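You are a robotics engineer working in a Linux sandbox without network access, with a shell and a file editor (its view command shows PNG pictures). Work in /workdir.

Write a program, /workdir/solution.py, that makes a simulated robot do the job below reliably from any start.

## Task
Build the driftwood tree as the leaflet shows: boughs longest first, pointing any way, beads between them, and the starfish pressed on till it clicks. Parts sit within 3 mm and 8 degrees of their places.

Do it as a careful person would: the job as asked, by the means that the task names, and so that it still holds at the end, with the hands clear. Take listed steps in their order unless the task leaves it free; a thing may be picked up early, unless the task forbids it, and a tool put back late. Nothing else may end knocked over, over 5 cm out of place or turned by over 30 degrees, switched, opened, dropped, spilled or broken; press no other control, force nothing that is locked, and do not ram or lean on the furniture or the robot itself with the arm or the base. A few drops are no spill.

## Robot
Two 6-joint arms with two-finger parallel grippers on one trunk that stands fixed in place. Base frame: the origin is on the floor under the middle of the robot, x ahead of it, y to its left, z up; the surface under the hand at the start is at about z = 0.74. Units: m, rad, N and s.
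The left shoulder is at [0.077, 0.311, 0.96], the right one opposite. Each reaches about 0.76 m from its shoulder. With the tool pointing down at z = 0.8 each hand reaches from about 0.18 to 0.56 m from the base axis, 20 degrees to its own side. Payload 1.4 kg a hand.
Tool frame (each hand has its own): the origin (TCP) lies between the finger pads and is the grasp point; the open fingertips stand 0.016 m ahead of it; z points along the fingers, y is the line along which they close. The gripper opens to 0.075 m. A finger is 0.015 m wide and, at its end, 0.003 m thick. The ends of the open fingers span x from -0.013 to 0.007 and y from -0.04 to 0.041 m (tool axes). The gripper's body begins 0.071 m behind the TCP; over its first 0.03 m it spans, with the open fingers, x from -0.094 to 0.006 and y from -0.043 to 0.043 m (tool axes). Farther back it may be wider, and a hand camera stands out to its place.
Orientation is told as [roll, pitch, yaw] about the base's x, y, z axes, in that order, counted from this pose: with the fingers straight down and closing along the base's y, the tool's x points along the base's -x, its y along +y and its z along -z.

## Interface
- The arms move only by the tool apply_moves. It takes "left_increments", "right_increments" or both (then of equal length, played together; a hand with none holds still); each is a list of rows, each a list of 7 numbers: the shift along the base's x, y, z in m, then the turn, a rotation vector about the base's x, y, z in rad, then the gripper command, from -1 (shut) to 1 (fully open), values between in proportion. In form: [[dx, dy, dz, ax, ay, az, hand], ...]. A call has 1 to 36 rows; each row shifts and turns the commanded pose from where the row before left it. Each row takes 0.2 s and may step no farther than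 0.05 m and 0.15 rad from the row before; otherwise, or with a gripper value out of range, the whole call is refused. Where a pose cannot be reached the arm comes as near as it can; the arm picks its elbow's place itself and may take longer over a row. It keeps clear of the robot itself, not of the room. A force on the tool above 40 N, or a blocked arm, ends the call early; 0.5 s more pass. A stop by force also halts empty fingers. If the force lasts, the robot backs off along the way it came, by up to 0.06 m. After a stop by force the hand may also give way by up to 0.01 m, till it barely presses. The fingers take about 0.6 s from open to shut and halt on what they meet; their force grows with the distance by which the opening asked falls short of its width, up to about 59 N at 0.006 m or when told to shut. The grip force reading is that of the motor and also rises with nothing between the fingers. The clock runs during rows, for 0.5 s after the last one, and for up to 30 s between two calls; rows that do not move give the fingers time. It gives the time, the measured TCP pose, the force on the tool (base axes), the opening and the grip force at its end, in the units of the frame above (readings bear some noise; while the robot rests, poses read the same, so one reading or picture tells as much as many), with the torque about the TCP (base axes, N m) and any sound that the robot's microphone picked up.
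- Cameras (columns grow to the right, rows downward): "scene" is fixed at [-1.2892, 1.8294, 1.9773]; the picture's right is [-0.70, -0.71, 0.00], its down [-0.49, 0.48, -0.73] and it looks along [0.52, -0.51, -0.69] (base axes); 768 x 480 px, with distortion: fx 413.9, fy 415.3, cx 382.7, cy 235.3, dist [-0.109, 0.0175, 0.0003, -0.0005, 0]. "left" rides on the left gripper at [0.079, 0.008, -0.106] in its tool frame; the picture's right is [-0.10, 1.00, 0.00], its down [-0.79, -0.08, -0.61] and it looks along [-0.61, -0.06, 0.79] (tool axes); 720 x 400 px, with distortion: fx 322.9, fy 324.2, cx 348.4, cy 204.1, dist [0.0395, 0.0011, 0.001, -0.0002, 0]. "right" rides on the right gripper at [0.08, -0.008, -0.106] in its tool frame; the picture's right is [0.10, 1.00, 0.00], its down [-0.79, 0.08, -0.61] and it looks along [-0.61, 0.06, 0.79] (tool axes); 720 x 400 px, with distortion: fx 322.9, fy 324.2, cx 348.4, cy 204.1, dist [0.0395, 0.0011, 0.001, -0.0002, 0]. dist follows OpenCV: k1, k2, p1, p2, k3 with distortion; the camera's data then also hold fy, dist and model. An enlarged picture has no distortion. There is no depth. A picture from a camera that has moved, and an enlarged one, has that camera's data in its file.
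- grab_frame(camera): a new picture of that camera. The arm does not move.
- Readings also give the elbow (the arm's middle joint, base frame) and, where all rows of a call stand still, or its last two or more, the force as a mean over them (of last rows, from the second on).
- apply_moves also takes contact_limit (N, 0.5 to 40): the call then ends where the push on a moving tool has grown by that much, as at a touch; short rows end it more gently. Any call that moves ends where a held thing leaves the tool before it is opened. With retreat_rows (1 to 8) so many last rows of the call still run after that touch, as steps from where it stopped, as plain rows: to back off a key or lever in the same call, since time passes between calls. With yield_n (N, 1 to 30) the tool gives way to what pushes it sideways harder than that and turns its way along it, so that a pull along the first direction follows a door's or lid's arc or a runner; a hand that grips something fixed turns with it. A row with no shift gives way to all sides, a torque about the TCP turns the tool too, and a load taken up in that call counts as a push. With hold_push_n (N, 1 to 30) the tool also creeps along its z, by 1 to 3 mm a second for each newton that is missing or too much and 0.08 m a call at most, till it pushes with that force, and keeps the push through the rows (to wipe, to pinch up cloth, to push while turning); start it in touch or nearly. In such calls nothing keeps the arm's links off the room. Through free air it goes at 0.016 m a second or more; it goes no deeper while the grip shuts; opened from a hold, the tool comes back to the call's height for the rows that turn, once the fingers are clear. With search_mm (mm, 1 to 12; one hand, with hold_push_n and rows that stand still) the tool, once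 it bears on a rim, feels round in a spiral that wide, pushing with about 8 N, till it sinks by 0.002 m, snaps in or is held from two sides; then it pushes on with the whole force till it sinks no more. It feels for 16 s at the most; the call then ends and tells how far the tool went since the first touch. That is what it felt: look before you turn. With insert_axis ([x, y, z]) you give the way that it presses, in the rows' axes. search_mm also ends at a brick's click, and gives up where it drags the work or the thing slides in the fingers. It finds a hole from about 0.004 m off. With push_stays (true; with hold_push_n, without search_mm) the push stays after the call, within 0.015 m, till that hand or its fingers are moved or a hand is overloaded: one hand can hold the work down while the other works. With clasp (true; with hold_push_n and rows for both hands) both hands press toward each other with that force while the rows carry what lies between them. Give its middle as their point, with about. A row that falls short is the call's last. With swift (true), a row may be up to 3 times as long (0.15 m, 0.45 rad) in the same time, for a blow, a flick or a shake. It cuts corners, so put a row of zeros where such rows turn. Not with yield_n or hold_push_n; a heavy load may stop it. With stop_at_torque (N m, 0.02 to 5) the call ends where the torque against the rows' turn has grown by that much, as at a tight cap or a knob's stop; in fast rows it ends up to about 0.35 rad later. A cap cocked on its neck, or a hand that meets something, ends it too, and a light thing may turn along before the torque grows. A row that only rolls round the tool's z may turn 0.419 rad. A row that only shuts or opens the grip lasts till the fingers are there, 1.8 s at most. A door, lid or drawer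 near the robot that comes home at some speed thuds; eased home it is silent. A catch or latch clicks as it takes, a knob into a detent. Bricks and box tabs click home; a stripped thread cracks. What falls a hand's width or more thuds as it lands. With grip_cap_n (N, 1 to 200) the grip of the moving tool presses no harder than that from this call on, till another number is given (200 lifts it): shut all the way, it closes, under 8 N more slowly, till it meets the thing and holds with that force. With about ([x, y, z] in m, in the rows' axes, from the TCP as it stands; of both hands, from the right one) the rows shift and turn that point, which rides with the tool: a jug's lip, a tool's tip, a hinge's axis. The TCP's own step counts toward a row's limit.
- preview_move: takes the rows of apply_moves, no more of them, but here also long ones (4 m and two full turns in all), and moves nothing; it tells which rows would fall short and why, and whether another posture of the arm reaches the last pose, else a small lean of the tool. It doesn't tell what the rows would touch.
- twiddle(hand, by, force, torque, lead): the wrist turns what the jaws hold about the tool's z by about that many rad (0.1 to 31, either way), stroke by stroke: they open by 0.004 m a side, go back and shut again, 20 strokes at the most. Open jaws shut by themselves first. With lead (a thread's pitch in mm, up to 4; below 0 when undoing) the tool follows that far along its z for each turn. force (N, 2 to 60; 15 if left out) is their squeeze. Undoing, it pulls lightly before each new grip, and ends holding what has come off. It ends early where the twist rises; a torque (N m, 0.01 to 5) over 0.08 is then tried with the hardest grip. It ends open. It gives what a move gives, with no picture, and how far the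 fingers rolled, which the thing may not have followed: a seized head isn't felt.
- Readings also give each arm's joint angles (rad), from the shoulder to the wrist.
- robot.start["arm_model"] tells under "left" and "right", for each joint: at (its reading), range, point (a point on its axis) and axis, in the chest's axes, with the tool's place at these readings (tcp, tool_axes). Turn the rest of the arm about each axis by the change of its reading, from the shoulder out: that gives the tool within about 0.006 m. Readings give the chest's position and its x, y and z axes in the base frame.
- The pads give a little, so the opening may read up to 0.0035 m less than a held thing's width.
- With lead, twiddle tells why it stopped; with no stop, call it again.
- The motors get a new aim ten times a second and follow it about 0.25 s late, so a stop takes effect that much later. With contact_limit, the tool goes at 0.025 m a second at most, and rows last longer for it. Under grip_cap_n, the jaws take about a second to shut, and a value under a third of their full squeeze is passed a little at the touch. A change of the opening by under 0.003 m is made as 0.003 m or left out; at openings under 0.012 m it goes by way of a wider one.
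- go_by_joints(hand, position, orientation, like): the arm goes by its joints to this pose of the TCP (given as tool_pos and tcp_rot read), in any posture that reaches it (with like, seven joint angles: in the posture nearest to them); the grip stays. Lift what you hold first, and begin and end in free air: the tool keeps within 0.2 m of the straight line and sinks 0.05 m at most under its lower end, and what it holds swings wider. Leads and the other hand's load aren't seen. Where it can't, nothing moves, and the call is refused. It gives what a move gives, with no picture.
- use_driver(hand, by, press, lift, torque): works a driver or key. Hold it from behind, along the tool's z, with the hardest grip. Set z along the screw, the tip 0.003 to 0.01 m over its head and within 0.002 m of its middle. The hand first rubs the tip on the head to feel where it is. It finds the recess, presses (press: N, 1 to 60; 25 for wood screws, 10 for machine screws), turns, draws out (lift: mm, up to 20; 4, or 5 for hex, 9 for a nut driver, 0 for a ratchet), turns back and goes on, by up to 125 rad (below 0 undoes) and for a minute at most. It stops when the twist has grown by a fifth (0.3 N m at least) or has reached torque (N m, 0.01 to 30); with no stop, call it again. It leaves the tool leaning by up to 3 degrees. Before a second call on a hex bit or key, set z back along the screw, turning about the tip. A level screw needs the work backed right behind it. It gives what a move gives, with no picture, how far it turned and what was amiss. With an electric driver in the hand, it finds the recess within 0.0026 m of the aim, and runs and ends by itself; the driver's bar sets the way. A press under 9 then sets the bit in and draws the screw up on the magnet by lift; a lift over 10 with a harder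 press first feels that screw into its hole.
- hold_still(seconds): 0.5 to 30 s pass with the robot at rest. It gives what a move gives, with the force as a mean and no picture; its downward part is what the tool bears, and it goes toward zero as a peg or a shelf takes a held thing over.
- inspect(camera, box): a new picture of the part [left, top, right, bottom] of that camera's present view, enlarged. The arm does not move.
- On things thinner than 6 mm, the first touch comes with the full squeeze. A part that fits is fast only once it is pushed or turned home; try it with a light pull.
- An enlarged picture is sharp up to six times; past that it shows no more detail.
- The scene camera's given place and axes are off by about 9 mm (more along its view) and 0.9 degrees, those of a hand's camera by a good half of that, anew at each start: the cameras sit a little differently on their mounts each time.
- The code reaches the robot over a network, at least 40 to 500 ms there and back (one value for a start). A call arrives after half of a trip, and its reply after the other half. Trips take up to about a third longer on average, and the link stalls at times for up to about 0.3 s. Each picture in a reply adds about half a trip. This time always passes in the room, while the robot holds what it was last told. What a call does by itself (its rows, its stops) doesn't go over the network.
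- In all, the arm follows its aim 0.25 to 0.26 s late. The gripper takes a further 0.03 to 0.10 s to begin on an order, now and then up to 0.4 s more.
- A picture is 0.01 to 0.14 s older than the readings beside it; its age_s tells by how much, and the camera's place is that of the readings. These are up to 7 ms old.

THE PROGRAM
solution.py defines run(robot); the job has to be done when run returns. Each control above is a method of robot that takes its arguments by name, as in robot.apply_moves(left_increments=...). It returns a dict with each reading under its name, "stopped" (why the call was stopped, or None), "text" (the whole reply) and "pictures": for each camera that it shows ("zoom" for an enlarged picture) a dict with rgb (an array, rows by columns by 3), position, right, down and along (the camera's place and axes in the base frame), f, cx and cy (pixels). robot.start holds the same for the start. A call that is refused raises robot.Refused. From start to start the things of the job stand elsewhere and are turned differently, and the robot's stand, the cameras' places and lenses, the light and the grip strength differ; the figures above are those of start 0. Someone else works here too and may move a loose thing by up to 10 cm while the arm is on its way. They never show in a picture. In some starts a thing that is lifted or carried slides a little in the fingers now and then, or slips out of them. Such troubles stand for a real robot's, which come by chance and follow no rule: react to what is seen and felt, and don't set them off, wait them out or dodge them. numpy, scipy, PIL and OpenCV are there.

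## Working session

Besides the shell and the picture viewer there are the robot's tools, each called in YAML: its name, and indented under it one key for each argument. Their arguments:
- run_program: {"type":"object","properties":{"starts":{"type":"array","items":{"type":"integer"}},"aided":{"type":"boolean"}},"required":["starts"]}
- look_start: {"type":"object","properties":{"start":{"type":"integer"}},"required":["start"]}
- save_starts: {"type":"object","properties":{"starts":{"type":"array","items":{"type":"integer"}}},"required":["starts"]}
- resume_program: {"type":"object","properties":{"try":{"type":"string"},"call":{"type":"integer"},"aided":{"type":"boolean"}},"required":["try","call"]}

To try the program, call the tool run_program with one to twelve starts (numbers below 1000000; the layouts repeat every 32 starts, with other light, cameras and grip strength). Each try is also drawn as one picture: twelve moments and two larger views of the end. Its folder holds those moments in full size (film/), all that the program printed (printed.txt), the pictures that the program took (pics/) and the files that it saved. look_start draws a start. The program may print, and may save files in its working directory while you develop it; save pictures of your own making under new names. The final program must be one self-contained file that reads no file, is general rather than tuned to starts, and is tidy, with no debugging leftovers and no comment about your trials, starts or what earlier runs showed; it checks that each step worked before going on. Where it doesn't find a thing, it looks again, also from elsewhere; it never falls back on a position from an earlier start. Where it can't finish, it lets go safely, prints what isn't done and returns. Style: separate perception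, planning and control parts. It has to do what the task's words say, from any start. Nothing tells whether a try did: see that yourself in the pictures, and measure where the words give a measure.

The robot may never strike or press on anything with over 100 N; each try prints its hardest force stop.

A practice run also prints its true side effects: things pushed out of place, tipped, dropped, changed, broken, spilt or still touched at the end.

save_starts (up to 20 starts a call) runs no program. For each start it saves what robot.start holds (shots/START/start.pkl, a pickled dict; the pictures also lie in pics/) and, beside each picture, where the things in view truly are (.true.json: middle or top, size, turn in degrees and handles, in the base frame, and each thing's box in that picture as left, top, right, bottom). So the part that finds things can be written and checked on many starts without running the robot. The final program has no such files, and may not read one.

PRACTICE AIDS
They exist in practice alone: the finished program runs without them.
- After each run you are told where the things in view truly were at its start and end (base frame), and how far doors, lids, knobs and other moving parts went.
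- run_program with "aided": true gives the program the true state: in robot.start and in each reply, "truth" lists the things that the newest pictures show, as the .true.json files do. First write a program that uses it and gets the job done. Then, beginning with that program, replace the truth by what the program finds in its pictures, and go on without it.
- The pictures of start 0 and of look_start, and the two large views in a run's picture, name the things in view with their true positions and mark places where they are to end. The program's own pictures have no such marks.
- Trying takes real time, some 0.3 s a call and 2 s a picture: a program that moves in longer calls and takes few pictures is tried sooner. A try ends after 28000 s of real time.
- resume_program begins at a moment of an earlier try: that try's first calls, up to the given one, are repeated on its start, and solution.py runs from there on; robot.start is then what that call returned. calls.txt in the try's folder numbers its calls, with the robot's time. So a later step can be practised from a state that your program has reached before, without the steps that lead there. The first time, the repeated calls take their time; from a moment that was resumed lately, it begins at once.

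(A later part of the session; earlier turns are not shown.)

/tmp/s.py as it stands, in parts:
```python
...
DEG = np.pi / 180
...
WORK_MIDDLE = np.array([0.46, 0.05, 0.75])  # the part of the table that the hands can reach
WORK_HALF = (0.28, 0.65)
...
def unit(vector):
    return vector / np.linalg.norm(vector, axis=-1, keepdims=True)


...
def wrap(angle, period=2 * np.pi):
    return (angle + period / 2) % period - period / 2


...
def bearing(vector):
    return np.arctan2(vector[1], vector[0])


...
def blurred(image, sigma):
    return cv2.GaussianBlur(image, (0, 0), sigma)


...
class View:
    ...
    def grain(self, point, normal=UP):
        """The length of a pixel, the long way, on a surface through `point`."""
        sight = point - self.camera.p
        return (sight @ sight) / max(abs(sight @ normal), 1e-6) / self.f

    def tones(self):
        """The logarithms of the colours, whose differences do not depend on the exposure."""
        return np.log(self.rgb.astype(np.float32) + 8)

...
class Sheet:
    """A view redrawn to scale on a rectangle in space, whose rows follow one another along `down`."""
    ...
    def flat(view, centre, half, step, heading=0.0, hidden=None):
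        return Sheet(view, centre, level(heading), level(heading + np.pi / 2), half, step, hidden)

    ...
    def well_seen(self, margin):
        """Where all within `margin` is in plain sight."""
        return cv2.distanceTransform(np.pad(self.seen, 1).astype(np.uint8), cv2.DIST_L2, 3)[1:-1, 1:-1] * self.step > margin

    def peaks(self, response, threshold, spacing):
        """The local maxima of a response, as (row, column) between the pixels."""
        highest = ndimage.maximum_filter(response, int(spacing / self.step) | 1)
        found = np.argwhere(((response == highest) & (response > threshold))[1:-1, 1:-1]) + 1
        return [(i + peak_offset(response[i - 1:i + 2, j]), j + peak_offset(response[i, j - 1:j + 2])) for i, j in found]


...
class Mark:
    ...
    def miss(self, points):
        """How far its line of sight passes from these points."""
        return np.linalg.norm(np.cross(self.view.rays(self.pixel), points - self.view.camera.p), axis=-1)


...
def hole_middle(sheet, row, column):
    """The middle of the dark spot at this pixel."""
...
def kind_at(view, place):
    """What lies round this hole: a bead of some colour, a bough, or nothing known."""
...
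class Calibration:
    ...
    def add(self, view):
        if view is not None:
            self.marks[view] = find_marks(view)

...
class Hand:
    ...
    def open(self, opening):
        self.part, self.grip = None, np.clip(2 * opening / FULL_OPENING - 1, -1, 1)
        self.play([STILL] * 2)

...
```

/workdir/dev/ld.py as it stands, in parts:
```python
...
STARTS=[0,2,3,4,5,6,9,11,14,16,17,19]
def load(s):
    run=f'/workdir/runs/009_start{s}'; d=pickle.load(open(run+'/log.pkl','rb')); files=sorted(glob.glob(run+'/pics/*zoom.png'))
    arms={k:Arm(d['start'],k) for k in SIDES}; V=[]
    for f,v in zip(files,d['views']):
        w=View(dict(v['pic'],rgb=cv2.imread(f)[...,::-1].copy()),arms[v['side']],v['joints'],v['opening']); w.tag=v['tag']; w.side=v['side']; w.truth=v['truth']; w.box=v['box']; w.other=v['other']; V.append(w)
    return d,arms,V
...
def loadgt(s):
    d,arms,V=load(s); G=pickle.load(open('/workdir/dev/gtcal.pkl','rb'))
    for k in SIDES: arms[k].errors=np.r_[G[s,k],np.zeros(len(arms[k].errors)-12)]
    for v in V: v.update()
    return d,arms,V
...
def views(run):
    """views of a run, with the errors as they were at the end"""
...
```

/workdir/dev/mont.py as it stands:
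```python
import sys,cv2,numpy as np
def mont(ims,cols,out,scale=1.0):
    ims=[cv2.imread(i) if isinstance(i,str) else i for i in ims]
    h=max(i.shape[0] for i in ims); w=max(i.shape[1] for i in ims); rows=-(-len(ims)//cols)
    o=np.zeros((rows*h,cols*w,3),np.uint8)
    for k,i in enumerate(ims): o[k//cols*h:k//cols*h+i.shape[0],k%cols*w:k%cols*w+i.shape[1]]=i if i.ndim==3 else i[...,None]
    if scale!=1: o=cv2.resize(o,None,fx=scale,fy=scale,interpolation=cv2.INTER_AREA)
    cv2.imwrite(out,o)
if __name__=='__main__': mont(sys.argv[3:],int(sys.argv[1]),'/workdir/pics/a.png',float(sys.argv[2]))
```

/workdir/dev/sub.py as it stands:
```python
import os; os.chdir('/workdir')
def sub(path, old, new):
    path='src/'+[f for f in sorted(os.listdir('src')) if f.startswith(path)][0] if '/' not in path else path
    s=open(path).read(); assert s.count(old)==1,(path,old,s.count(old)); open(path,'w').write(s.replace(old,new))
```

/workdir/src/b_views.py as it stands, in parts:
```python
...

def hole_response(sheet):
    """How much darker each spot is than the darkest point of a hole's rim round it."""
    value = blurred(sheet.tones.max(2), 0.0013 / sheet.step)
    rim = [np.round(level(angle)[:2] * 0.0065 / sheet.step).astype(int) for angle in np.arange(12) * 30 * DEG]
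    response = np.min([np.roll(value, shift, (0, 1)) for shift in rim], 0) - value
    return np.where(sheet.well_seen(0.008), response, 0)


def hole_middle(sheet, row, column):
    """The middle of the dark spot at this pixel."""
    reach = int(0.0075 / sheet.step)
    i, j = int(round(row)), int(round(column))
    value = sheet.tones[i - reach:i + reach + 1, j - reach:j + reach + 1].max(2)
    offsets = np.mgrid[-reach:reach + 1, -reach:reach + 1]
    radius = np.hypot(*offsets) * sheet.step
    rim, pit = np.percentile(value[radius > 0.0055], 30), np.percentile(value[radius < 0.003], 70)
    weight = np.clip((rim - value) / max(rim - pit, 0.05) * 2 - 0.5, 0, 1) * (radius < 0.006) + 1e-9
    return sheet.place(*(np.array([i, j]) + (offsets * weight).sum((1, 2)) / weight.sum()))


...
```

save_starts:
  starts: [64,65,66,67,68,69,70,71,72,73,74,75,76,77,78,79,80,81,82,83]

```text
shots/64: start.pkl, pics/000_scene.true.json, pics/000_right.true.json, pics/000_left.true.json
shots/65: start.pkl, pics/000_scene.true.json, pics/000_right.true.json, pics/000_left.true.json
shots/66: start.pkl, pics/000_scene.true.json, pics/000_right.true.json, pics/000_left.true.json
shots/67: start.pkl, pics/000_scene.true.json, pics/000_right.true.json, pics/000_left.true.json
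shots/68: start.pkl, pics/000_scene.true.json, pics/000_right.true.json, pics/000_left.true.json
shots/69: start.pkl, pics/000_scene.true.json, pics/000_right.true.json, pics/000_left.true.json
shots/70: start.pkl, pics/000_scene.true.json, pics/000_right.true.json, pics/000_left.true.json
shots/71: start.pkl, pics/000_scene.true.json, pics/000_right.true.json, pics/000_left.true.json
shots/72: start.pkl, pics/000_scene.true.json, pics/000_right.true.json, pics/000_left.true.json
shots/73: start.pkl, pics/000_scene.true.json, pics/000_right.true.json, pics/000_left.true.json
shots/74: start.pkl, pics/000_scene.true.json, pics/000_right.true.json, pics/000_left.true.json
shots/75: start.pkl, pics/000_scene.true.json, pics/000_right.true.json, pics/000_left.true.json
shots/76: start.pkl, pics/000_scene.true.json, pics/000_right.true.json, pics/000_left.true.json
shots/77: start.pkl, pics/000_scene.true.json, pics/000_right.true.json, pics/000_left.true.json
shots/78: start.pkl, pics/000_scene.true.json, pics/000_right.true.json, pics/000_left.true.json
shots/79: start.pkl, pics/000_scene.true.json, pics/000_right.true.json, pics/000_left.true.json
shots/80: start.pkl, pics/000_scene.true.json, pics/000_right.true.json, pics/000_left.true.json
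shots/81: start.pkl, pics/000_scene.true.json, pics/000_right.true.json, pics/000_left.true.json
shots/82: start.pkl, pics/000_scene.true.json, pics/000_right.true.json, pics/000_left.true.json
shots/83: start.pkl, pics/000_scene.true.json, pics/000_right.true.json, pics/000_left.true.json
```

```bash
cd /workdir; cat > dev/t31.py <<'E'
import cv2,glob,os,numpy as np,sys
sys.path.insert(0,'/workdir/dev')
from mont import mont
R=[]
for s in sorted(map(int,os.listdir('/workdir/shots'))):
    for k in('left','right'):
        im=cv2.imread(f'/workdir/shots/{s}/pics/000_{k}.png')[...,::-1].astype(float)
        t=im[:200].reshape(-1,3); warm=t[(t[:,0]>t[:,2]*1.12)]
        m=np.median(warm,0) if len(warm)>500 else np.zeros(3)
        g=im.mean(2).astype(np.float32); d=g-cv2.GaussianBlur(g,(0,0),1.0)
        f=im[330:,:].reshape(-1,3); 
        R.append((s,k,m,(im.max(2)>=253).mean(),np.median(abs(d[:200])),np.percentile(abs(d),99.5)))
def show(key,name):
    L=sorted(R,key=key); print(name,'low',[(r[0],r[1][0],round(float(key(r)),2)) for r in L[:6]],'high',[(r[0],r[1][0],round(float(key(r)),2)) for r in L[-6:]], 'nine',[round(float(key(r)),2) for r in R if r[0] in(0,2,9)])
    return L
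A=show(lambda r:r[2][1],'green'); show(lambda r:r[3],'clip'); B=show(lambda r:np.log((r[2][0]+8)/(r[2][2]+8)),'warm'); C=show(lambda r:np.log((r[2][0]+8)/(r[2][1]+8)),'rg'); N=show(lambda r:r[4],'noise'); S=show(lambda r:r[5],'sharp')
ims=[]
for r in A[:3]+A[-3:]+B[:3]+B[-3:]+N[-2:]+S[:2]:
    im=cv2.imread(f'/workdir/shots/{r[0]}/pics/000_{r[1]}.png'); cv2.putText(im,f'{r[0]} {r[1]}',(5,30),0,1,(0,0,255),2); ims.append(im)
mont(ims,4,'/workdir/pics/a.png',.55)
E
python3 dev/t31.py
```

```text
green low [(38, 'r', 105.0), (40, 'l', 111.0), (2, 'l', 124.0), (35, 'l', 124.0), (3, 'r', 128.0), (66, 'r', 128.0)] high [(51, 'r', 185.0), (42, 'l', 189.0), (44, 'l', 189.0), (48, 'l', 191.0), (48, 'r', 208.0), (9, 'l', 254.0)] nine [143.0, 147.0, 124.0, 131.0, 254.0, 164.0]
clip low [(0, 'l', 0.0), (2, 'l', 0.0), (2, 'r', 0.0), (4, 'r', 0.0), (8, 'l', 0.0), (8, 'r', 0.0)] high [(50, 'r', 0.15), (73, 'r', 0.18), (44, 'r', 0.19), (80, 'r', 0.22), (48, 'r', 0.35), (9, 'l', 0.56)] nine [0.0, 0.0, 0.0, 0.0, 0.56, 0.02]
warm low [(9, 'l', 0.24), (9, 'r', 0.31), (69, 'r', 0.43), (11, 'l', 0.43), (77, 'r', 0.44), (43, 'l', 0.44)] high [(82, 'r', 0.72), (12, 'r', 0.73), (80, 'l', 0.73), (35, 'r', 0.76), (67, 'l', 0.77), (38, 'r', 0.78)] nine [0.58, 0.6, 0.69, 0.66, 0.24, 0.31]
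rg low [(9, 'l', 0.0), (69, 'r', 0.12), (11, 'l', 0.14), (77, 'r', 0.15), (43, 'l', 0.15), (46, 'l', 0.16)] high [(13, 'r', 0.29), (67, 'l', 0.3), (35, 'r', 0.3), (82, 'r', 0.3), (38, 'r', 0.32), (12, 'r', 0.36)] nine [0.2, 0.22, 0.28, 0.27, 0.0, 0.17]
noise low [(71, 'r', 0.41), (8, 'r', 0.42), (41, 'r', 0.42), (69, 'l', 0.43), (49, 'r', 0.43), (68, 'r', 0.43)] high [(11, 'l', 1.25), (68, 'l', 1.26), (49, 'l', 1.27), (78, 'l', 1.31), (74, 'l', 1.32), (43, 'l', 1.45)] nine [0.45, 0.7, 0.57, 0.53, 0.52, 0.58]
sharp low [(38, 'r', 7.7), (67, 'l', 8.29), (8, 'r', 9.19), (3, 'l', 9.7), (0, 'l', 10.16), (36, 'r', 10.16)] high [(5, 'r', 31.0), (39, 'l', 31.01), (3, 'r', 32.49), (46, 'l', 32.91), (41, 'l', 34.09), (9, 'l', 39.05)] nine [10.16, 21.97, 13.62, 22.27, 39.05, 16.04]
```

View /workdir/pics/a.png

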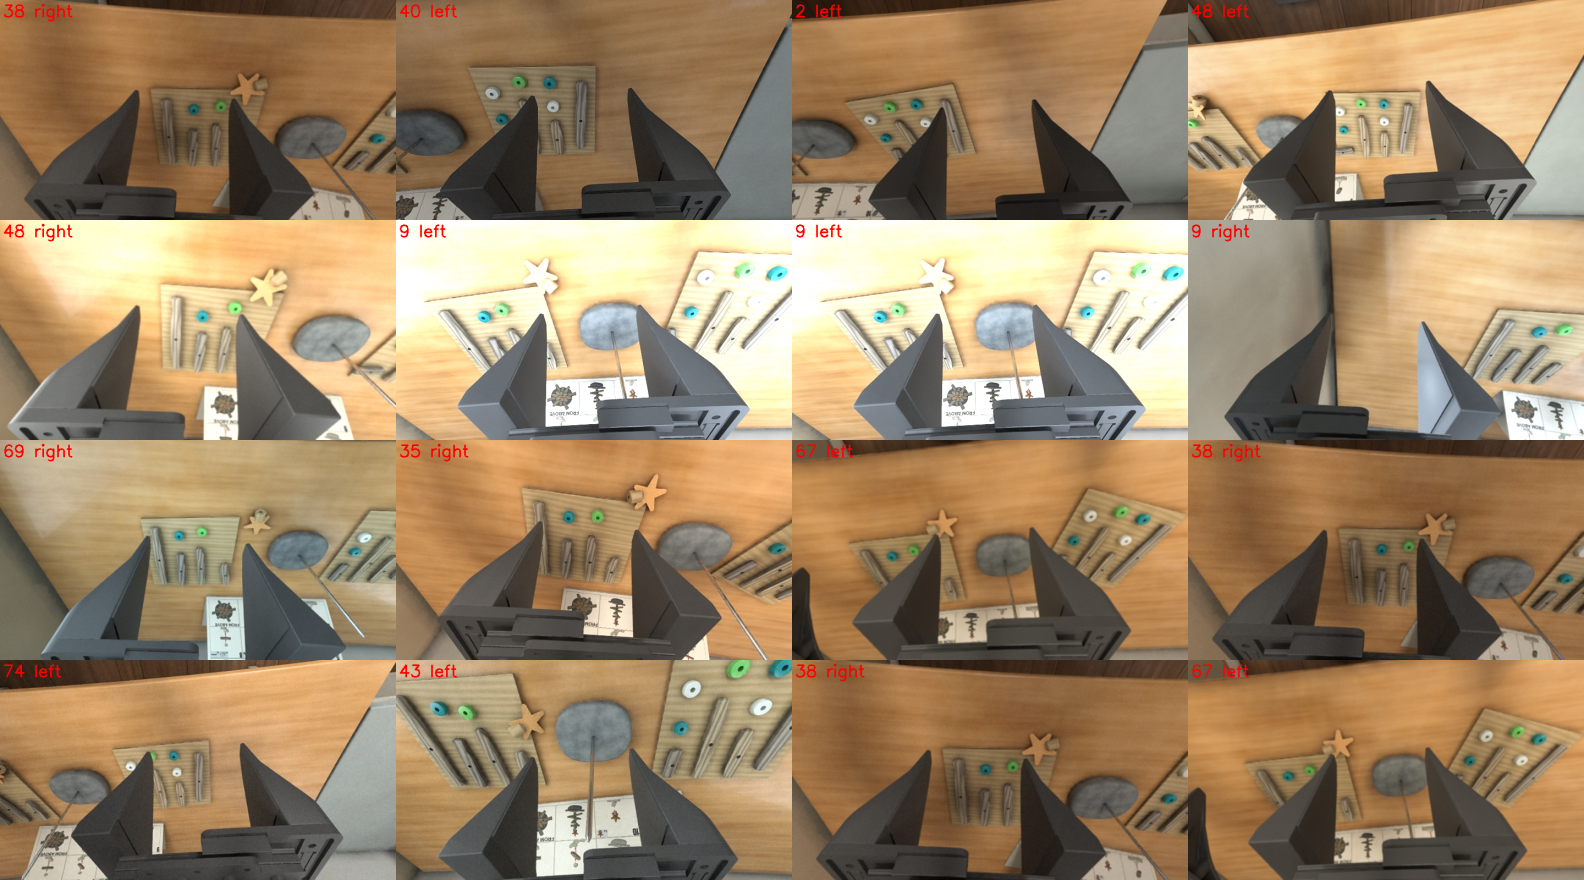

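```bash
cd /workdir; cat > dev/t32.py <<'E'
# collects flat patches round hole candidates, with their true kind
exec(open('/workdir/dev/ld.py').read())
def kind_of(n):
    for k in ('teal','green','white','bough','star'):
        if k in n: return k
def allviews():
    for s in STARTS:
        d,arms,V=loadgt(s)
        T={t['name']:t for f in glob.glob(f'/workdir/shots/{s}/pics/*true.json') for t in (lambda j: j if isinstance(j,list) else j.get('things',j))(__import__('json').load(open(f)))}
        for i,v in enumerate(V):
            if v.tag!='rod': v.truth=list(T.values()); yield ('009_%d'%s,i),v
    for r in ('030_start0','030_start2','030_start9'):
        for v in views(r):
            if not {'_gauge','stack_reaches','_rod_tip_marks','star_on_rod'}&set(v.who) and v.truth and (r[-1]!='9' or v.n<260): yield (r,v.n),v
if __name__=='__main__':
    for key,v in allviews():
        print(key,v.truth[:3]); break
    V=views('030_start9'); print([t['name'] for t in V[12].truth]); print(V[12].truth[0])
E
python3 dev/t32.py
```

```text
('009_0', 0) [{'name': 'driftwood bough', 'centre': [0.59, 0.288, 0.755], 'size': [0.067, 0.025, 0.014], 'yaw': -4.0, 'tilt': 0, 'foot_top_z': [0.748, 0.762], 'box': [258, 256, 264, 286]}, {'name': 'teal glass bead', 'centre': [0.432, 0.41, 0.754], 'size': [0.024, 0.024, 0.012], 'yaw': -92.0, 'tilt': 0, 'foot_top_z': [0.748, 0.76], 'box': [309, 180, 327, 198]}, {'name': 'green glass bead', 'centre': [0.426, 0.352, 0.754], 'size': [0.024, 0.024, 0.012], 'yaw': -92.0, 'tilt': 0, 'foot_top_z': [0.748, 0.76], 'box': [266, 178, 285, 197]}]
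['driftwood bough', 'teal glass bead', 'driftwood bough', 'teal glass bead', 'driftwood bough', 'teal glass bead', 'driftwood bough', 'green glass bead', 'driftwood bough', 'green glass bead', 'driftwood bough', 'white glass bead', 'driftwood bough', 'white glass bead', 'driftwood bough', 'starfish topper']
{'name': 'driftwood bough', 'centre': [0.484, -0.138, 0.755], 'size': [0.2, 0.027, 0.014], 'yaw': 6.0, 'tilt': 0, 'foot_top_z': [0.748, 0.762]}
```

```bash
cd /workdir; python3 - <<'E'
exec(open('/workdir/dev/sub.py').read())
sub('b_views','''def hole_response(sheet):
    """How much darker each spot is than the darkest point of a hole's rim round it."""
    value = blurred(sheet.tones.max(2), 0.0013 / sheet.step)
''','''def brightness(tones):
    """What is overexposed is brighter than it shows."""
    return tones.max(2) + np.interp(tones.min(2), np.log([200, 263]), [0, 0.3]).astype(np.float32)


def hole_response(sheet):
    """How much darker each spot is than the darkest point of a hole's rim round it."""
    value = blurred(brightness(sheet.tones), 0.0013 / sheet.step)
''')
sub('b_views','value = sheet.tones[i - reach:i + reach + 1, j - reach:j + reach + 1].max(2)','value = brightness(sheet.tones[i - reach:i + reach + 1, j - reach:j + reach + 1])')
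E
cat > dev/t33.py <<'E'
__name__='x'; exec(open('/workdir/dev/t32.py').read())
out=[]; miss=[]
for key,v in allviews():
    T=[(kind_of(t['name']),np.array(t['centre'])) for t in v.truth if kind_of(t['name']) and t['centre'][2]<.765 and t['tilt']<20 or 'star' in t['name']]
    sheet=Sheet.flat(v,np.array([*WORK_MIDDLE[:2],.762]),WORK_HALF,.001); R=hole_response(sheet); got=set()
    for row,col in sheet.peaks(R,.08,.02):
        p=hole_middle(sheet,row,col)
        if not(unit(v.camera.p-p)[2]>np.sin(22*DEG) and v.grain(p)<.0028): continue
        d=[np.linalg.norm((c-p)[:2]) for k,c in T]; j=int(np.argmin(d)) if d else 0
        lab=T[j][0] if d and d[j]<.009 and T[j][0]!='star' else 'onstar' if any(k=='star' and np.linalg.norm((c-p)[:2])<.045 for k,c in T) else 'none'
        if lab not in('none','onstar'): got.add(j)
        sh=Sheet.flat(v,p,(.04,.04),.001)
        out.append(dict(key=key,p=p,lab=lab,r=R[int(round(row)),int(round(col))],tones=sh.tones.astype(np.float16),seen=sh.seen,eye=v.camera.p-p,grain=v.grain(p),old=kind_at(v,p)))
    ws=sheet.well_seen(.012)
    for j,(k,c) in enumerate(T):
        p=np.array([*c[:2],.762]); i=np.round((p-sheet.centre)[:2]/.001).astype(int)+sheet.middle
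        if k!='star' and j not in got and (i>=0).all() and (i<ws.shape).all() and ws[tuple(i)] and unit(v.camera.p-p)[2]>np.sin(24*DEG) and v.grain(p)<.0026: miss.append((key,k,round(v.grain(p)*1e3,1)))
pickle.dump((out,miss),open('/workdir/dev/cands.pkl','wb'))
import collections
print(len(out),collections.Counter(m[1] for m in miss))
for th in(.08,.12,.17): print(th,sorted(collections.Counter((o['lab'],str(o['old'])) for o in out if o['r']>th).items()))
E
time python3 dev/t33.py
```

```text
7445 Counter({'white': 17, 'bough': 10, 'green': 4, 'teal': 4})
0.08 [(('bough', 'None'), 10), (('bough', 'bough'), 378), (('green', 'green'), 183), (('green', 'white'), 4), (('none', 'None'), 2843), (('none', 'bough'), 1873), (('none', 'green'), 171), (('none', 'teal'), 224), (('none', 'white'), 256), (('onstar', 'None'), 927), (('onstar', 'bough'), 51), (('onstar', 'white'), 44), (('teal', 'teal'), 216), (('white', 'None'), 3), (('white', 'bough'), 1), (('white', 'white'), 261)]
0.12 [(('bough', 'None'), 10), (('bough', 'bough'), 378), (('green', 'green'), 181), (('green', 'white'), 4), (('none', 'None'), 1012), (('none', 'bough'), 965), (('none', 'green'), 121), (('none', 'teal'), 214), (('none', 'white'), 173), (('onstar', 'None'), 712), (('onstar', 'bough'), 37), (('onstar', 'white'), 35), (('teal', 'teal'), 216), (('white', 'None'), 2), (('white', 'bough'), 1), (('white', 'white'), 258)]
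0.17 [(('bough', 'None'), 10), (('bough', 'bough'), 377), (('green', 'green'), 181), (('green', 'white'), 4), (('none', 'None'), 330), (('none', 'bough'), 738), (('none', 'green'), 111), (('none', 'teal'), 209), (('none', 'white'), 135), (('onstar', 'None'), 498), (('onstar', 'bough'), 20), (('onstar', 'white'), 28), (('teal', 'teal'), 216), (('white', 'None'), 2), (('white', 'bough'), 1), (('white', 'white'), 256)]
real	1m49.497s
user	1m44.476s
sys	0m5.719s
```

```bash
cd /workdir; cat > dev/t34.py <<'E'
exec(open('/workdir/dev/ld.py').read())
import collections
out,miss=pickle.load(open('/workdir/dev/cands.pkl','rb'))
def tile(o,t=''):
    im=(np.exp(o['tones'].astype(np.float32))-8).clip(0,255).astype(np.uint8)[...,::-1]; im=np.where(o['seen'][...,None],im,im//3)
    im=cv2.resize(im,None,fx=1.3,fy=1.3); cv2.putText(im,t,(1,10),0,.35,(0,0,255),1); return im
if __name__=='__main__':
    F=[o for o in out if o['r']>.17 and o['old'] and o['lab']=='none']
    print(np.histogram([o['p'][0] for o in F],np.arange(.18,.76,.04))); print(max(o['p'][0] for o in out if o['lab'] not in('none','onstar')))
    F=[o for o in F if o['p'][0]<.62]; print(collections.Counter((o['key'][0][:3],o['old']) for o in F))
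    rs=np.random.default_rng(0); F=[F[i] for i in sorted(rs.choice(len(F),min(len(F),135),replace=False))]
    mont([tile(o,o['old'][0]+' %.2f %s'%(o['r'],o['key'][0][-2:])) for o in F],15,'/workdir/pics/a.png',1)
E
python3 dev/t34.py
```

```text
(array([  0,   1,   0,   6,  52, 121, 221, 258, 265, 201,  41,  10,  10,   7]), array([0.18, 0.22, 0.26, 0.3 , 0.34, 0.38, 0.42, 0.46, 0.5 , 0.54, 0.58, 0.62, 0.66, 0.7 , 0.74]))
0.6055182384557263
Counter({('009', 'bough'): 681, ('009', 'teal'): 208, ('009', 'white'): 115, ('009', 'green'): 111, ('030', 'bough'): 46, ('030', 'white'): 4, ('030', 'teal'): 1})
```

View /workdir/pics/a.png

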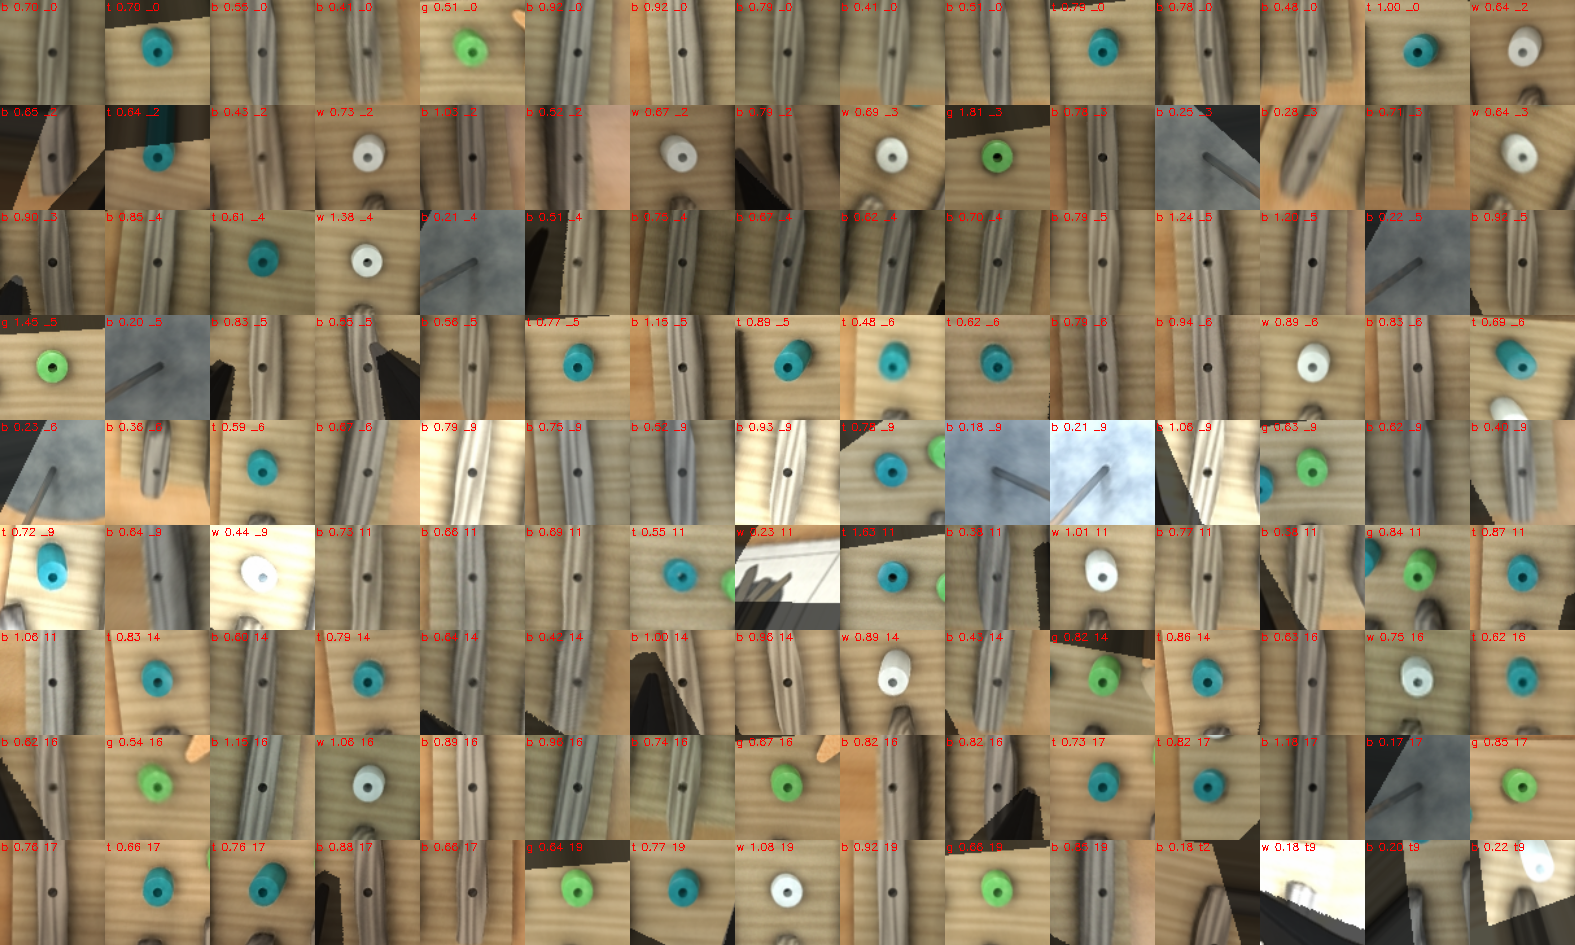

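```bash
cd /workdir; sed -i "s/T={t\['name'\]:t for/T={(t['name'],tuple(t['centre'])):t for/" dev/t32.py; python3 dev/t33.py; cat > dev/t35.py <<'E'
__name__='x'; exec(open('/workdir/dev/t34.py').read())
for lab in('bough','teal','green','white'):
    print(lab,np.percentile([o['r'] for o in out if o['lab']==lab],[0,.5,1,2,5,10,50]).round(2))
F=sorted([o for o in out if o['r']>.17 and o['old'] and o['lab'] in('none','onstar') and o['p'][0]<.63],key=lambda o:-o['r'])
print(len(F),np.percentile([o['r'] for o in F],[50,75,90,95]))
W=[o for o in out if o['lab'] not in('none','onstar') and o['lab']!=o['old']]
Lw=sorted([o for o in out if o['lab'] not in('none','onstar')],key=lambda o:o['r'])[:30]
pad=lambda L:L+[None]*(-len(L)%15)
mont([tile(o,str(o['old'])[0]+' %.2f %s'%(o['r'],o['key'][0][-2:])) if o else np.zeros((105,105,3),np.uint8) for o in pad(F[:75])+pad(W)[:30]+Lw],15,'/workdir/pics/a.png',1)
print([m for m in miss][:60])
E
python3 dev/t35.py
```

```text
7445 Counter({'bough': 46, 'white': 26, 'teal': 13, 'green': 4})
0.08 [(('bough', 'None'), 11), (('bough', 'bough'), 944), (('green', 'green'), 291), (('green', 'white'), 4), (('none', 'None'), 2839), (('none', 'bough'), 1306), (('none', 'green'), 63), (('none', 'teal'), 34), (('none', 'white'), 160), (('onstar', 'None'), 927), (('onstar', 'bough'), 51), (('onstar', 'white'), 44), (('teal', 'None'), 1), (('teal', 'teal'), 406), (('white', 'None'), 5), (('white', 'bough'), 2), (('white', 'white'), 357)]
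0.12 [(('bough', 'None'), 11), (('bough', 'bough'), 943), (('green', 'green'), 289), (('green', 'white'), 4), (('none', 'None'), 1008), (('none', 'bough'), 399), (('none', 'green'), 13), (('none', 'teal'), 24), (('none', 'white'), 77), (('onstar', 'None'), 712), (('onstar', 'bough'), 37), (('onstar', 'white'), 35), (('teal', 'None'), 1), (('teal', 'teal'), 406), (('white', 'None'), 4), (('white', 'bough'), 2), (('white', 'white'), 354)]
0.17 [(('bough', 'None'), 11), (('bough', 'bough'), 941), (('green', 'green'), 289), (('green', 'white'), 4), (('none', 'None'), 327), (('none', 'bough'), 173), (('none', 'green'), 3), (('none', 'teal'), 19), (('none', 'white'), 39), (('onstar', 'None'), 498), (('onstar', 'bough'), 20), (('onstar', 'white'), 28), (('teal', 'teal'), 406), (('white', 'None'), 4), (('white', 'bough'), 2), (('white', 'white'), 352)]
bough [0.08 0.22 0.26 0.31 0.39 0.45 0.74]
teal [0.17 0.36 0.39 0.4  0.47 0.53 0.73]
green [0.08 0.21 0.34 0.38 0.47 0.51 0.7 ]
white [0.1  0.11 0.13 0.18 0.23 0.31 0.64]
256 [0.276  0.5653 0.7181 0.8078]
[(('009_0', 13), 'bough', np.float64(1.6)), (('009_0', 13), 'bough', np.float64(2.2)), (('009_0', 13), 'bough', np.float64(2.1)), (('009_2', 0), 'bough', np.float64(1.1)), (('009_2', 6), 'bough', np.float64(2.5)), (('009_2', 12), 'bough', np.float64(1.8)), (('009_2', 12), 'white', np.float64(1.5)), (('009_2', 12), 'white', np.float64(1.8)), (('009_2', 13), 'bough', np.float64(2.2)), (('009_2', 13), 'bough', np.float64(2.0)), (('009_2', 16), 'teal', np.float64(1.9)), (('009_2', 16), 'white', np.float64(1.9)), (('009_3', 2), 'green', np.float64(0.4)), (('009_3', 13), 'bough', np.float64(1.9)), (('009_3', 16), 'bough', np.float64(2.4)), (('009_3', 17), 'bough', np.float64(2.1)), (('009_3', 17), 'bough', np.float64(2.3)), (('009_4',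 13), 'bough', np.float64(1.4)), (('009_4', 13), 'bough', np.float64(2.2)), (('009_4', 13), 'bough', np.float64(2.0)), (('009_5', 12), 'white', np.float64(1.4)), (('009_5', 12), 'white', np.float64(1.8)), (('009_5', 13), 'bough', np.float64(2.1)), (('009_5', 13), 'bough', np.float64(2.0)), (('009_5', 16), 'teal', np.float64(1.7)), (('009_5', 16), 'bough', np.float64(2.2)), (('009_5', 16), 'white', np.float64(1.8)), (('009_6', 0), 'teal', np.float64(0.7)), (('009_6', 0), 'bough', np.float64(0.8)), (('009_6', 0), 'bough', np.float64(0.8)), (('009_6', 0), 'bough', np.float64(0.8)), (('009_6', 0), 'white', np.float64(0.7)), (('009_6', 0), 'bough', np.float64(0.9)), (('009_6', 4), 'teal', np.float64(2.0)), (('009_6', 4), 'bough', np.float64(2.1)), (('009_6', 4), 'bough', np.float64(2.1)), (('009_6', 4), 'teal', np.float64(1.6)), (('009_6', 4), 'green', np.float64(1.5)), (('009_6', 4), 'bough', np.float64(2.3)), (('009_6', 4), 'white', np.float64(1.8)), (('009_6', 4), 'white', np.float64(1.6)), (('009_6', 4), 'bough', np.float64(2.4)), (('009_6', 12), 'teal', np.float64(2.3)), (('009_6', 12), 'bough', np.float64(1.9)), (('009_6', 12), 'teal', np.float64(1.0)), (('009_6', 12), 'white', np.float64(1.5)), (('009_6', 12), 'white', np.float64(1.6)), (('009_6', 14), 'teal', np.float64(1.5)), (('009_6', 14), 'bough', np.float64(1.7)), (('009_6', 14), 'bough', np.float64(2.0)), (('009_6', 14), 'bough', np.float64(2.1)), (('009_6', 16), 'bough', np.float64(2.1)), (('009_6', 16), 'teal', np.float64(1.4)), (('009_6', 16), 'green', np.float64(1.0)), (('009_6', 16), 'white', np.float64(1.8)), (('009_6', 16), 'white', np.float64(0.9)), (('009_9', 12), 'teal', np.float64(2.0)), (('009_9', 12), 'bough', np.float64(2.4)), (('009_9', 13), 'bough', np.float64(1.6)), (('009_9', 13), 'bough', np.float64(2.2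))]
```

View /workdir/pics/a.png

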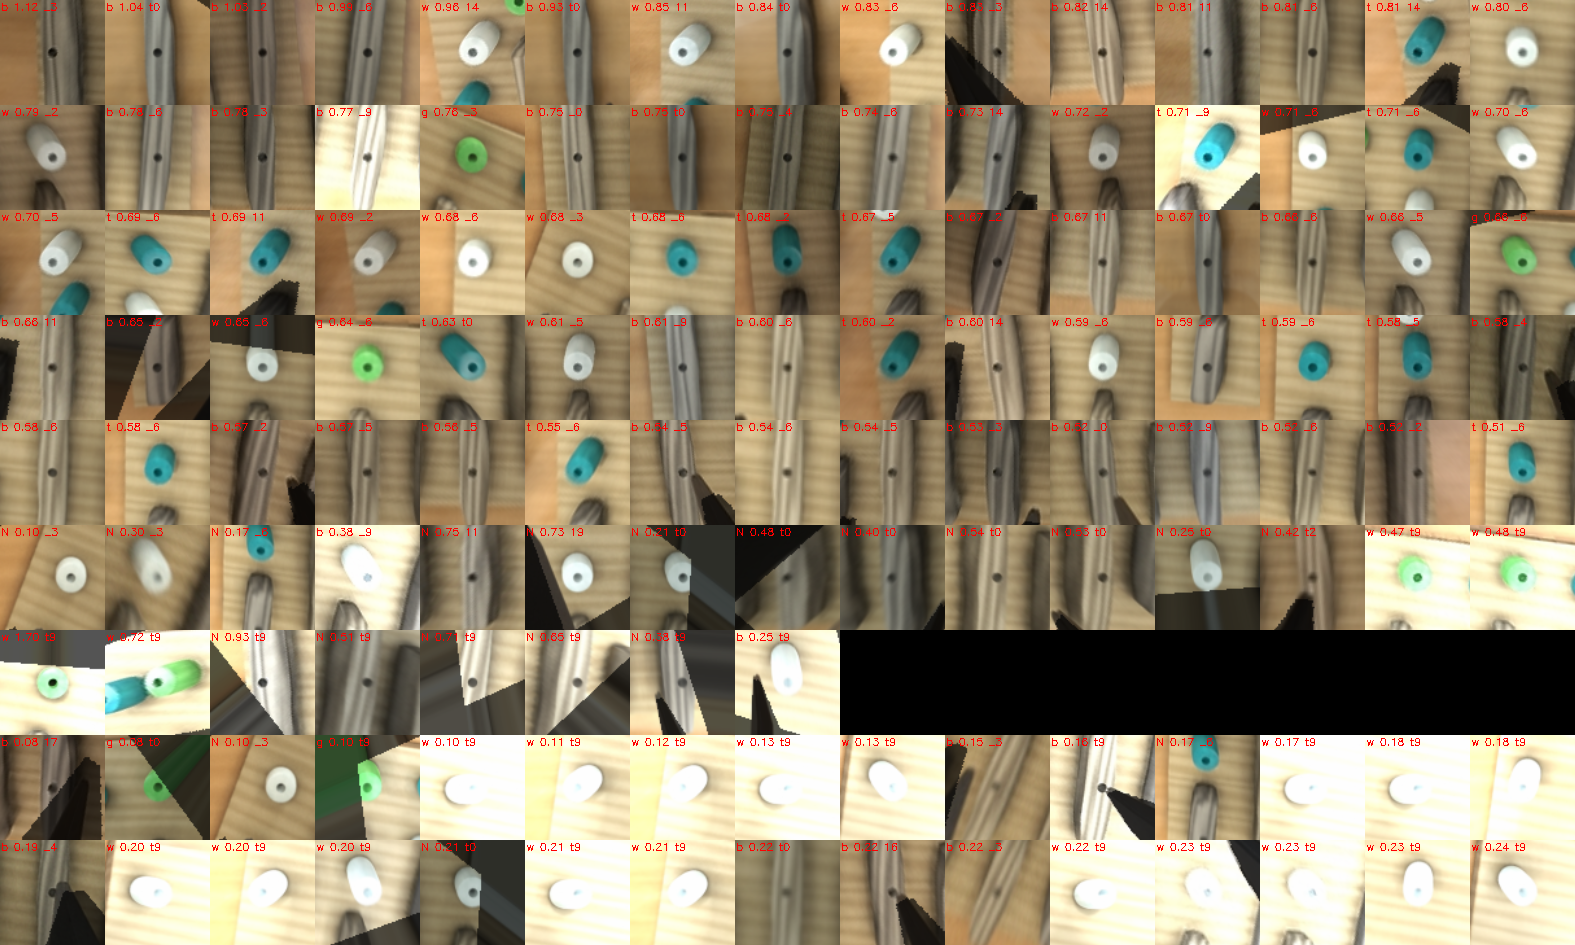

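```bash
cd /workdir; cat > dev/t36.py <<'E'
__name__='x'; exec(open('/workdir/dev/t34.py').read())
u=np.arange(-40,41)*.001; U,W_=np.meshgrid(u,u,indexing='ij'); rad=np.hypot(U,W_)
for o in out:
    t=o['tones'].astype(np.float32); own=np.median(t[(rad>.0055)&(rad<.009)],0); o['own']=own
    far=o['seen']&(rad>.024)&(abs(U)<=.032)&(abs(W_)<=.032); o['ground']=np.median(t[far],0) if far.sum()>100 else own
    ang=wrap(np.arctan2(W_,U)-bearing(-o['eye'])); c=[]
    for a in (-75,-45,-15,15,45,75):
        m=o['seen']&(abs(ang-a*DEG)<15*DEG)&(rad>.0135)&(rad<.019)
        if m.sum()>12: d=np.median(t[m],0)-own; c.append((d[0]-d[2],-d.mean()))
    o['iso']=np.array(c).reshape(-1,2)
    ring=t[(rad>.0055)&(rad<.0085)].mean(1); o['even']=np.ptp(np.percentile(ring,[10,90]))
    if o['lab']=='none' and o['r']>.4 and o['old'] and o['p'][0]<.62: o['lab']='?'
P=lambda x:np.percentile(x,[0,1,5,50,95,99,100]).round(2)
if __name__=='x':
  for lab in('bough','teal','green','white'):
    S=[o for o in out if o['lab']==lab]
    print(lab,'rg',P([o['own'][0]-o['own'][1] for o in S]),'gb',P([o['own'][1]-o['own'][2] for o in S]),'rb',P([o['own'][0]-o['own'][2] for o in S]))
    print('    ','bright',P([o['own'].mean()-o['ground'].mean() for o in S]),'iso',P([np.maximum(o['iso'][:,0],0).min() for o in S if len(o['iso'])>2]),'iso2',P([(o['iso'].sum(1)).min() for o in S if len(o['iso'])>2]),'even',P([o['even'] for o in S]))
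  S=[o for o in out if o['lab'] in('none','onstar') and o['old']=='white']
  print('fw iso',P([np.maximum(o['iso'][:,0],0).min() for o in S if len(o['iso'])>2]),'iso2',P([(o['iso'].sum(1)).min() for o in S if len(o['iso'])>2]),'even',P([o['even'] for o in S]))
E
python3 dev/t36.py
```

```text
bough rg [-0.03 -0.02 -0.01  0.05  0.12  0.14  0.15] gb [0.   0.   0.02 0.12 0.21 0.23 0.24] rb [-0.01 -0.    0.01  0.19  0.33  0.36  0.38]
     bright [-0.19 -0.15 -0.11  0.    0.15  0.27  0.67] iso [0.   0.   0.   0.   0.01 0.05 0.19] iso2 [-0.31 -0.19 -0.14 -0.04  0.07  0.14  0.34] even [0.02 0.1  0.18 0.29 0.38 0.64 1.13]
teal rg [-1.22 -1.19 -1.14 -1.   -0.62 -0.43  0.06] gb [-0.11 -0.11 -0.1  -0.02  0.01  0.03  0.19] rb [-1.33 -1.28 -1.2  -1.02 -0.65 -0.43  0.25]
     bright [-0.48 -0.43 -0.41 -0.35 -0.16  0.    0.07] iso [0.   0.74 0.88 1.39 1.54 1.57 1.6 ] iso2 [-0.55  0.54  0.71  1.01  1.16  1.22  1.26] even [0.05 0.06 0.08 0.13 0.32 0.39 0.62]
green rg [-0.59 -0.59 -0.57 -0.5  -0.32 -0.21 -0.1 ] gb [0.05 0.14 0.29 0.59 0.64 0.64 0.66] rb [-0.09 -0.08 -0.07  0.08  0.17  0.18  0.18]
     bright [-0.18 -0.17 -0.13 -0.09 -0.    0.07  0.07] iso [0.   0.15 0.25 0.3  0.33 0.34 0.35] iso2 [-0.05  0.04  0.09  0.22  0.32  0.37  0.44] even [0.04 0.06 0.07 0.11 0.21 0.29 0.39]
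white rg [-0.11 -0.11 -0.09 -0.01  0.    0.01  0.13] gb [-0.04 -0.03  0.    0.02  0.07  0.08  0.31] rb [-0.12 -0.11 -0.08  0.    0.07  0.07  0.44]
     bright [0.01 0.01 0.04 0.43 0.52 0.58 0.68] iso [0.   0.   0.04 0.37 0.4  0.41 0.42] iso2 [-0.73  0.    0.06  0.76  0.89  0.93  0.95] even [0.   0.   0.   0.03 0.09 0.12 0.51]
fw iso [0.   0.   0.   0.   0.01 0.09 0.31] iso2 [-0.43 -0.35 -0.19 -0.04  0.03  0.31  0.83] even [0.   0.   0.02 0.23 0.84 0.92 1.15]
```

```bash
cd /workdir; cat > dev/t37.py <<'E'
__name__='y'; exec(open('/workdir/dev/t36.py').read().replace("__name__='x'; ",""))
def kind(o):
    t=o['tones'].astype(np.float32)[8:-8,8:-8]; seen=o['seen'][8:-8,8:-8]; radius=rad[8:-8,8:-8]; depth=o['r']
    ring=t[(radius>.0055)&(radius<.0085)]; red,green,blue=own=np.median(ring,0)
    if red-green<-.16: return None if depth<.25 else 'green' if green-blue>.1 else 'teal'
    ws=cv2.distanceTransform(np.pad(seen,1).astype(np.uint8),cv2.DIST_L2,3)[1:-1,1:-1]>2
    far,near=seen&(radius>.024),ws&(radius>.008)&(radius<.024)
    if far.sum()<400 or near.sum()<700: return None
    ground=np.median(t[far],0)
    if red-blue>ground[0]-ground[2]: return None
    if np.ptp(np.percentile(ring.mean(1),[10,90]))<.13 and red-blue<.15 and own.mean()>ground.mean():
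        return 'white' if depth>(.09 if own.min()>np.log(255) else .25) else None
    along,across=np.gradient(blurred(t.mean(2),1.0)); e=(along+1j*across)[near]
    return 'bough' if depth>.27 and abs(np.sum(e**2))/np.sum(abs(e)**2)>.5 and own.mean()<ground.mean()+.3 else None
for o in out: o['new']=kind(o)
print(sorted(collections.Counter((o['lab'],str(o['new'])) for o in out if o['p'][0]<.63).items()))
F=[o for o in out if o['new'] and o['lab'] in('none','onstar') and o['p'][0]<.63]
W=[o for o in out if o['lab'] not in('none','onstar','?') and o['lab']!=o['new']]
pad=lambda L:L+[None]*(-len(L)%15)
mont([tile(o,str(o['new'])[0]+' %.2f %s'%(o['r'],o['key'][0][-2:])) if o else np.zeros((105,105,3),np.uint8) for o in pad(F)+pad(W)],15,'/workdir/pics/a.png',1)
E
python3 dev/t37.py
```

```text
[(('?', 'bough'), 57), (('?', 'green'), 3), (('?', 'teal'), 17), (('?', 'white'), 17), (('bough', 'None'), 22), (('bough', 'bough'), 918), (('bough', 'white'), 15), (('green', 'None'), 3), (('green', 'green'), 292), (('none', 'None'), 3626), (('none', 'bough'), 13), (('none', 'white'), 12), (('onstar', 'None'), 1009), (('onstar', 'bough'), 13), (('teal', 'None'), 1), (('teal', 'teal'), 406), (('white', 'None'), 5), (('white', 'white'), 359)]
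```

View /workdir/pics/a.png

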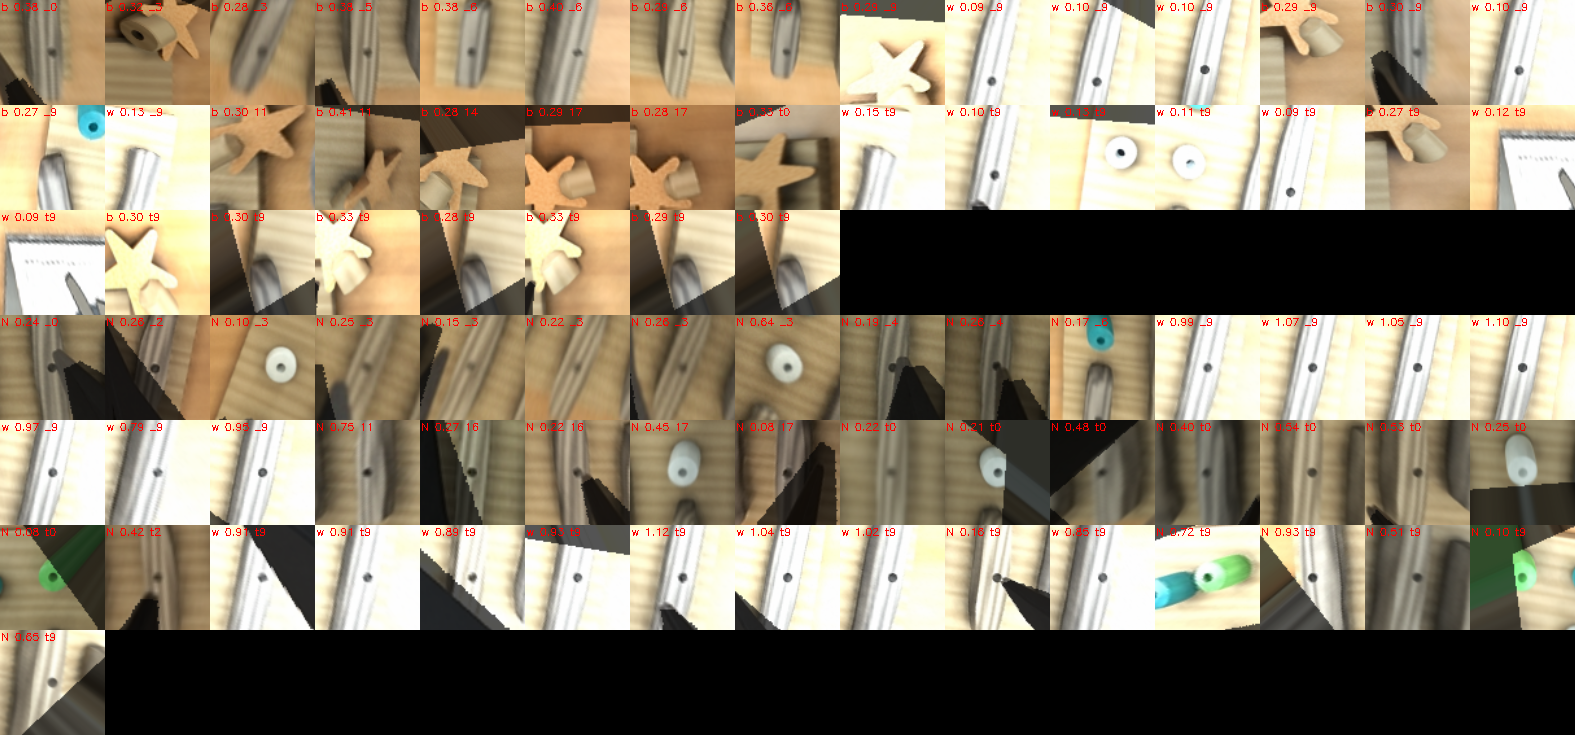

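```bash
cd /workdir; python3 - <<'E'
s=open('dev/t37.py').read()
a=s.index("    if np.ptp"); b=s.index("for o in out: o['new']")
s=s[:a]+'''    along,across=np.gradient(blurred(t.mean(2),1.0)); e=(along+1j*across)**2
    grain=e[near].sum(); st=abs(grain)/abs(e[near]).sum(); o['st']=st
    if st<.65 and np.ptp(np.percentile(ring.mean(1),[10,90]))<.15 and red-blue<.15 and own.mean()>ground.mean():
        return 'white' if depth>(.09 if own.min()>np.log(255) else .25) else None
    h=np.angle(grain)/2; uu,ww=U[8:-8,8:-8],W_[8:-8,8:-8]; ac=uu*np.cos(h)+ww*np.sin(h); al=-uu*np.sin(h)+ww*np.cos(h)
    st2=(e*np.exp(-2j*h)).real
    sides=[np.sqrt(st2[m].clip(0)).mean() for m in (ws&(abs(ac)<.008)&(abs(s*al-.014)<.006) for s in(1,-1)) if m.sum()>40]
    o['sym']=min(sides)/max(sides) if sides else 1
    return 'bough' if depth>.27 and st>.5 and o['sym']>.4 and own.mean()<ground.mean()+.3 else None
'''+s[b:]+'''
print('white st',P([o['st'] for o in out if o['lab']=='white' and 'st' in o]),'bough st',P([o['st'] for o in out if o['lab']=='bough' and 'st' in o]),'sym',P([o['sym'] for o in out if o['lab']=='bough' and 'sym' in o]))
print(sorted(round(o['sym'],2) for o in out if o['lab'] in('none','onstar') and o['r']>.27 and 'sym' in o and o['st']>.5 and o['p'][0]<.63))
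'''
open('dev/t37.py','w').write(s)
E
python3 dev/t37.py | sed 's/np.float32//g'
```

```text
[(('?', 'None'), 1), (('?', 'bough'), 56), (('?', 'green'), 3), (('?', 'teal'), 17), (('?', 'white'), 17), (('bough', 'None'), 24), (('bough', 'bough'), 930), (('bough', 'white'), 1), (('green', 'None'), 3), (('green', 'green'), 292), (('none', 'None'), 3628), (('none', 'bough'), 13), (('none', 'white'), 10), (('onstar', 'None'), 1020), (('onstar', 'bough'), 2), (('teal', 'None'), 1), (('teal', 'teal'), 406), (('white', 'None'), 3), (('white', 'bough'), 1), (('white', 'white'), 360)]
white st [0.01 0.04 0.09 0.21 0.44 0.57 0.74] bough st [0.41 0.72 0.82 0.9  0.96 0.98 0.99] sym [0.27 0.6  0.71 0.86 0.99 1.   1.  ]
[(0.0), (0.0), (0.0), (0.01), (0.02), (0.02), (0.03), (0.06), (0.09), (0.18), (0.19), (0.47), (0.49), (0.5), (0.5), (0.59), (0.67), (0.67), (0.7), (0.74), (0.87), (0.88), (0.92), (0.94), (0.94), (0.98)]
```

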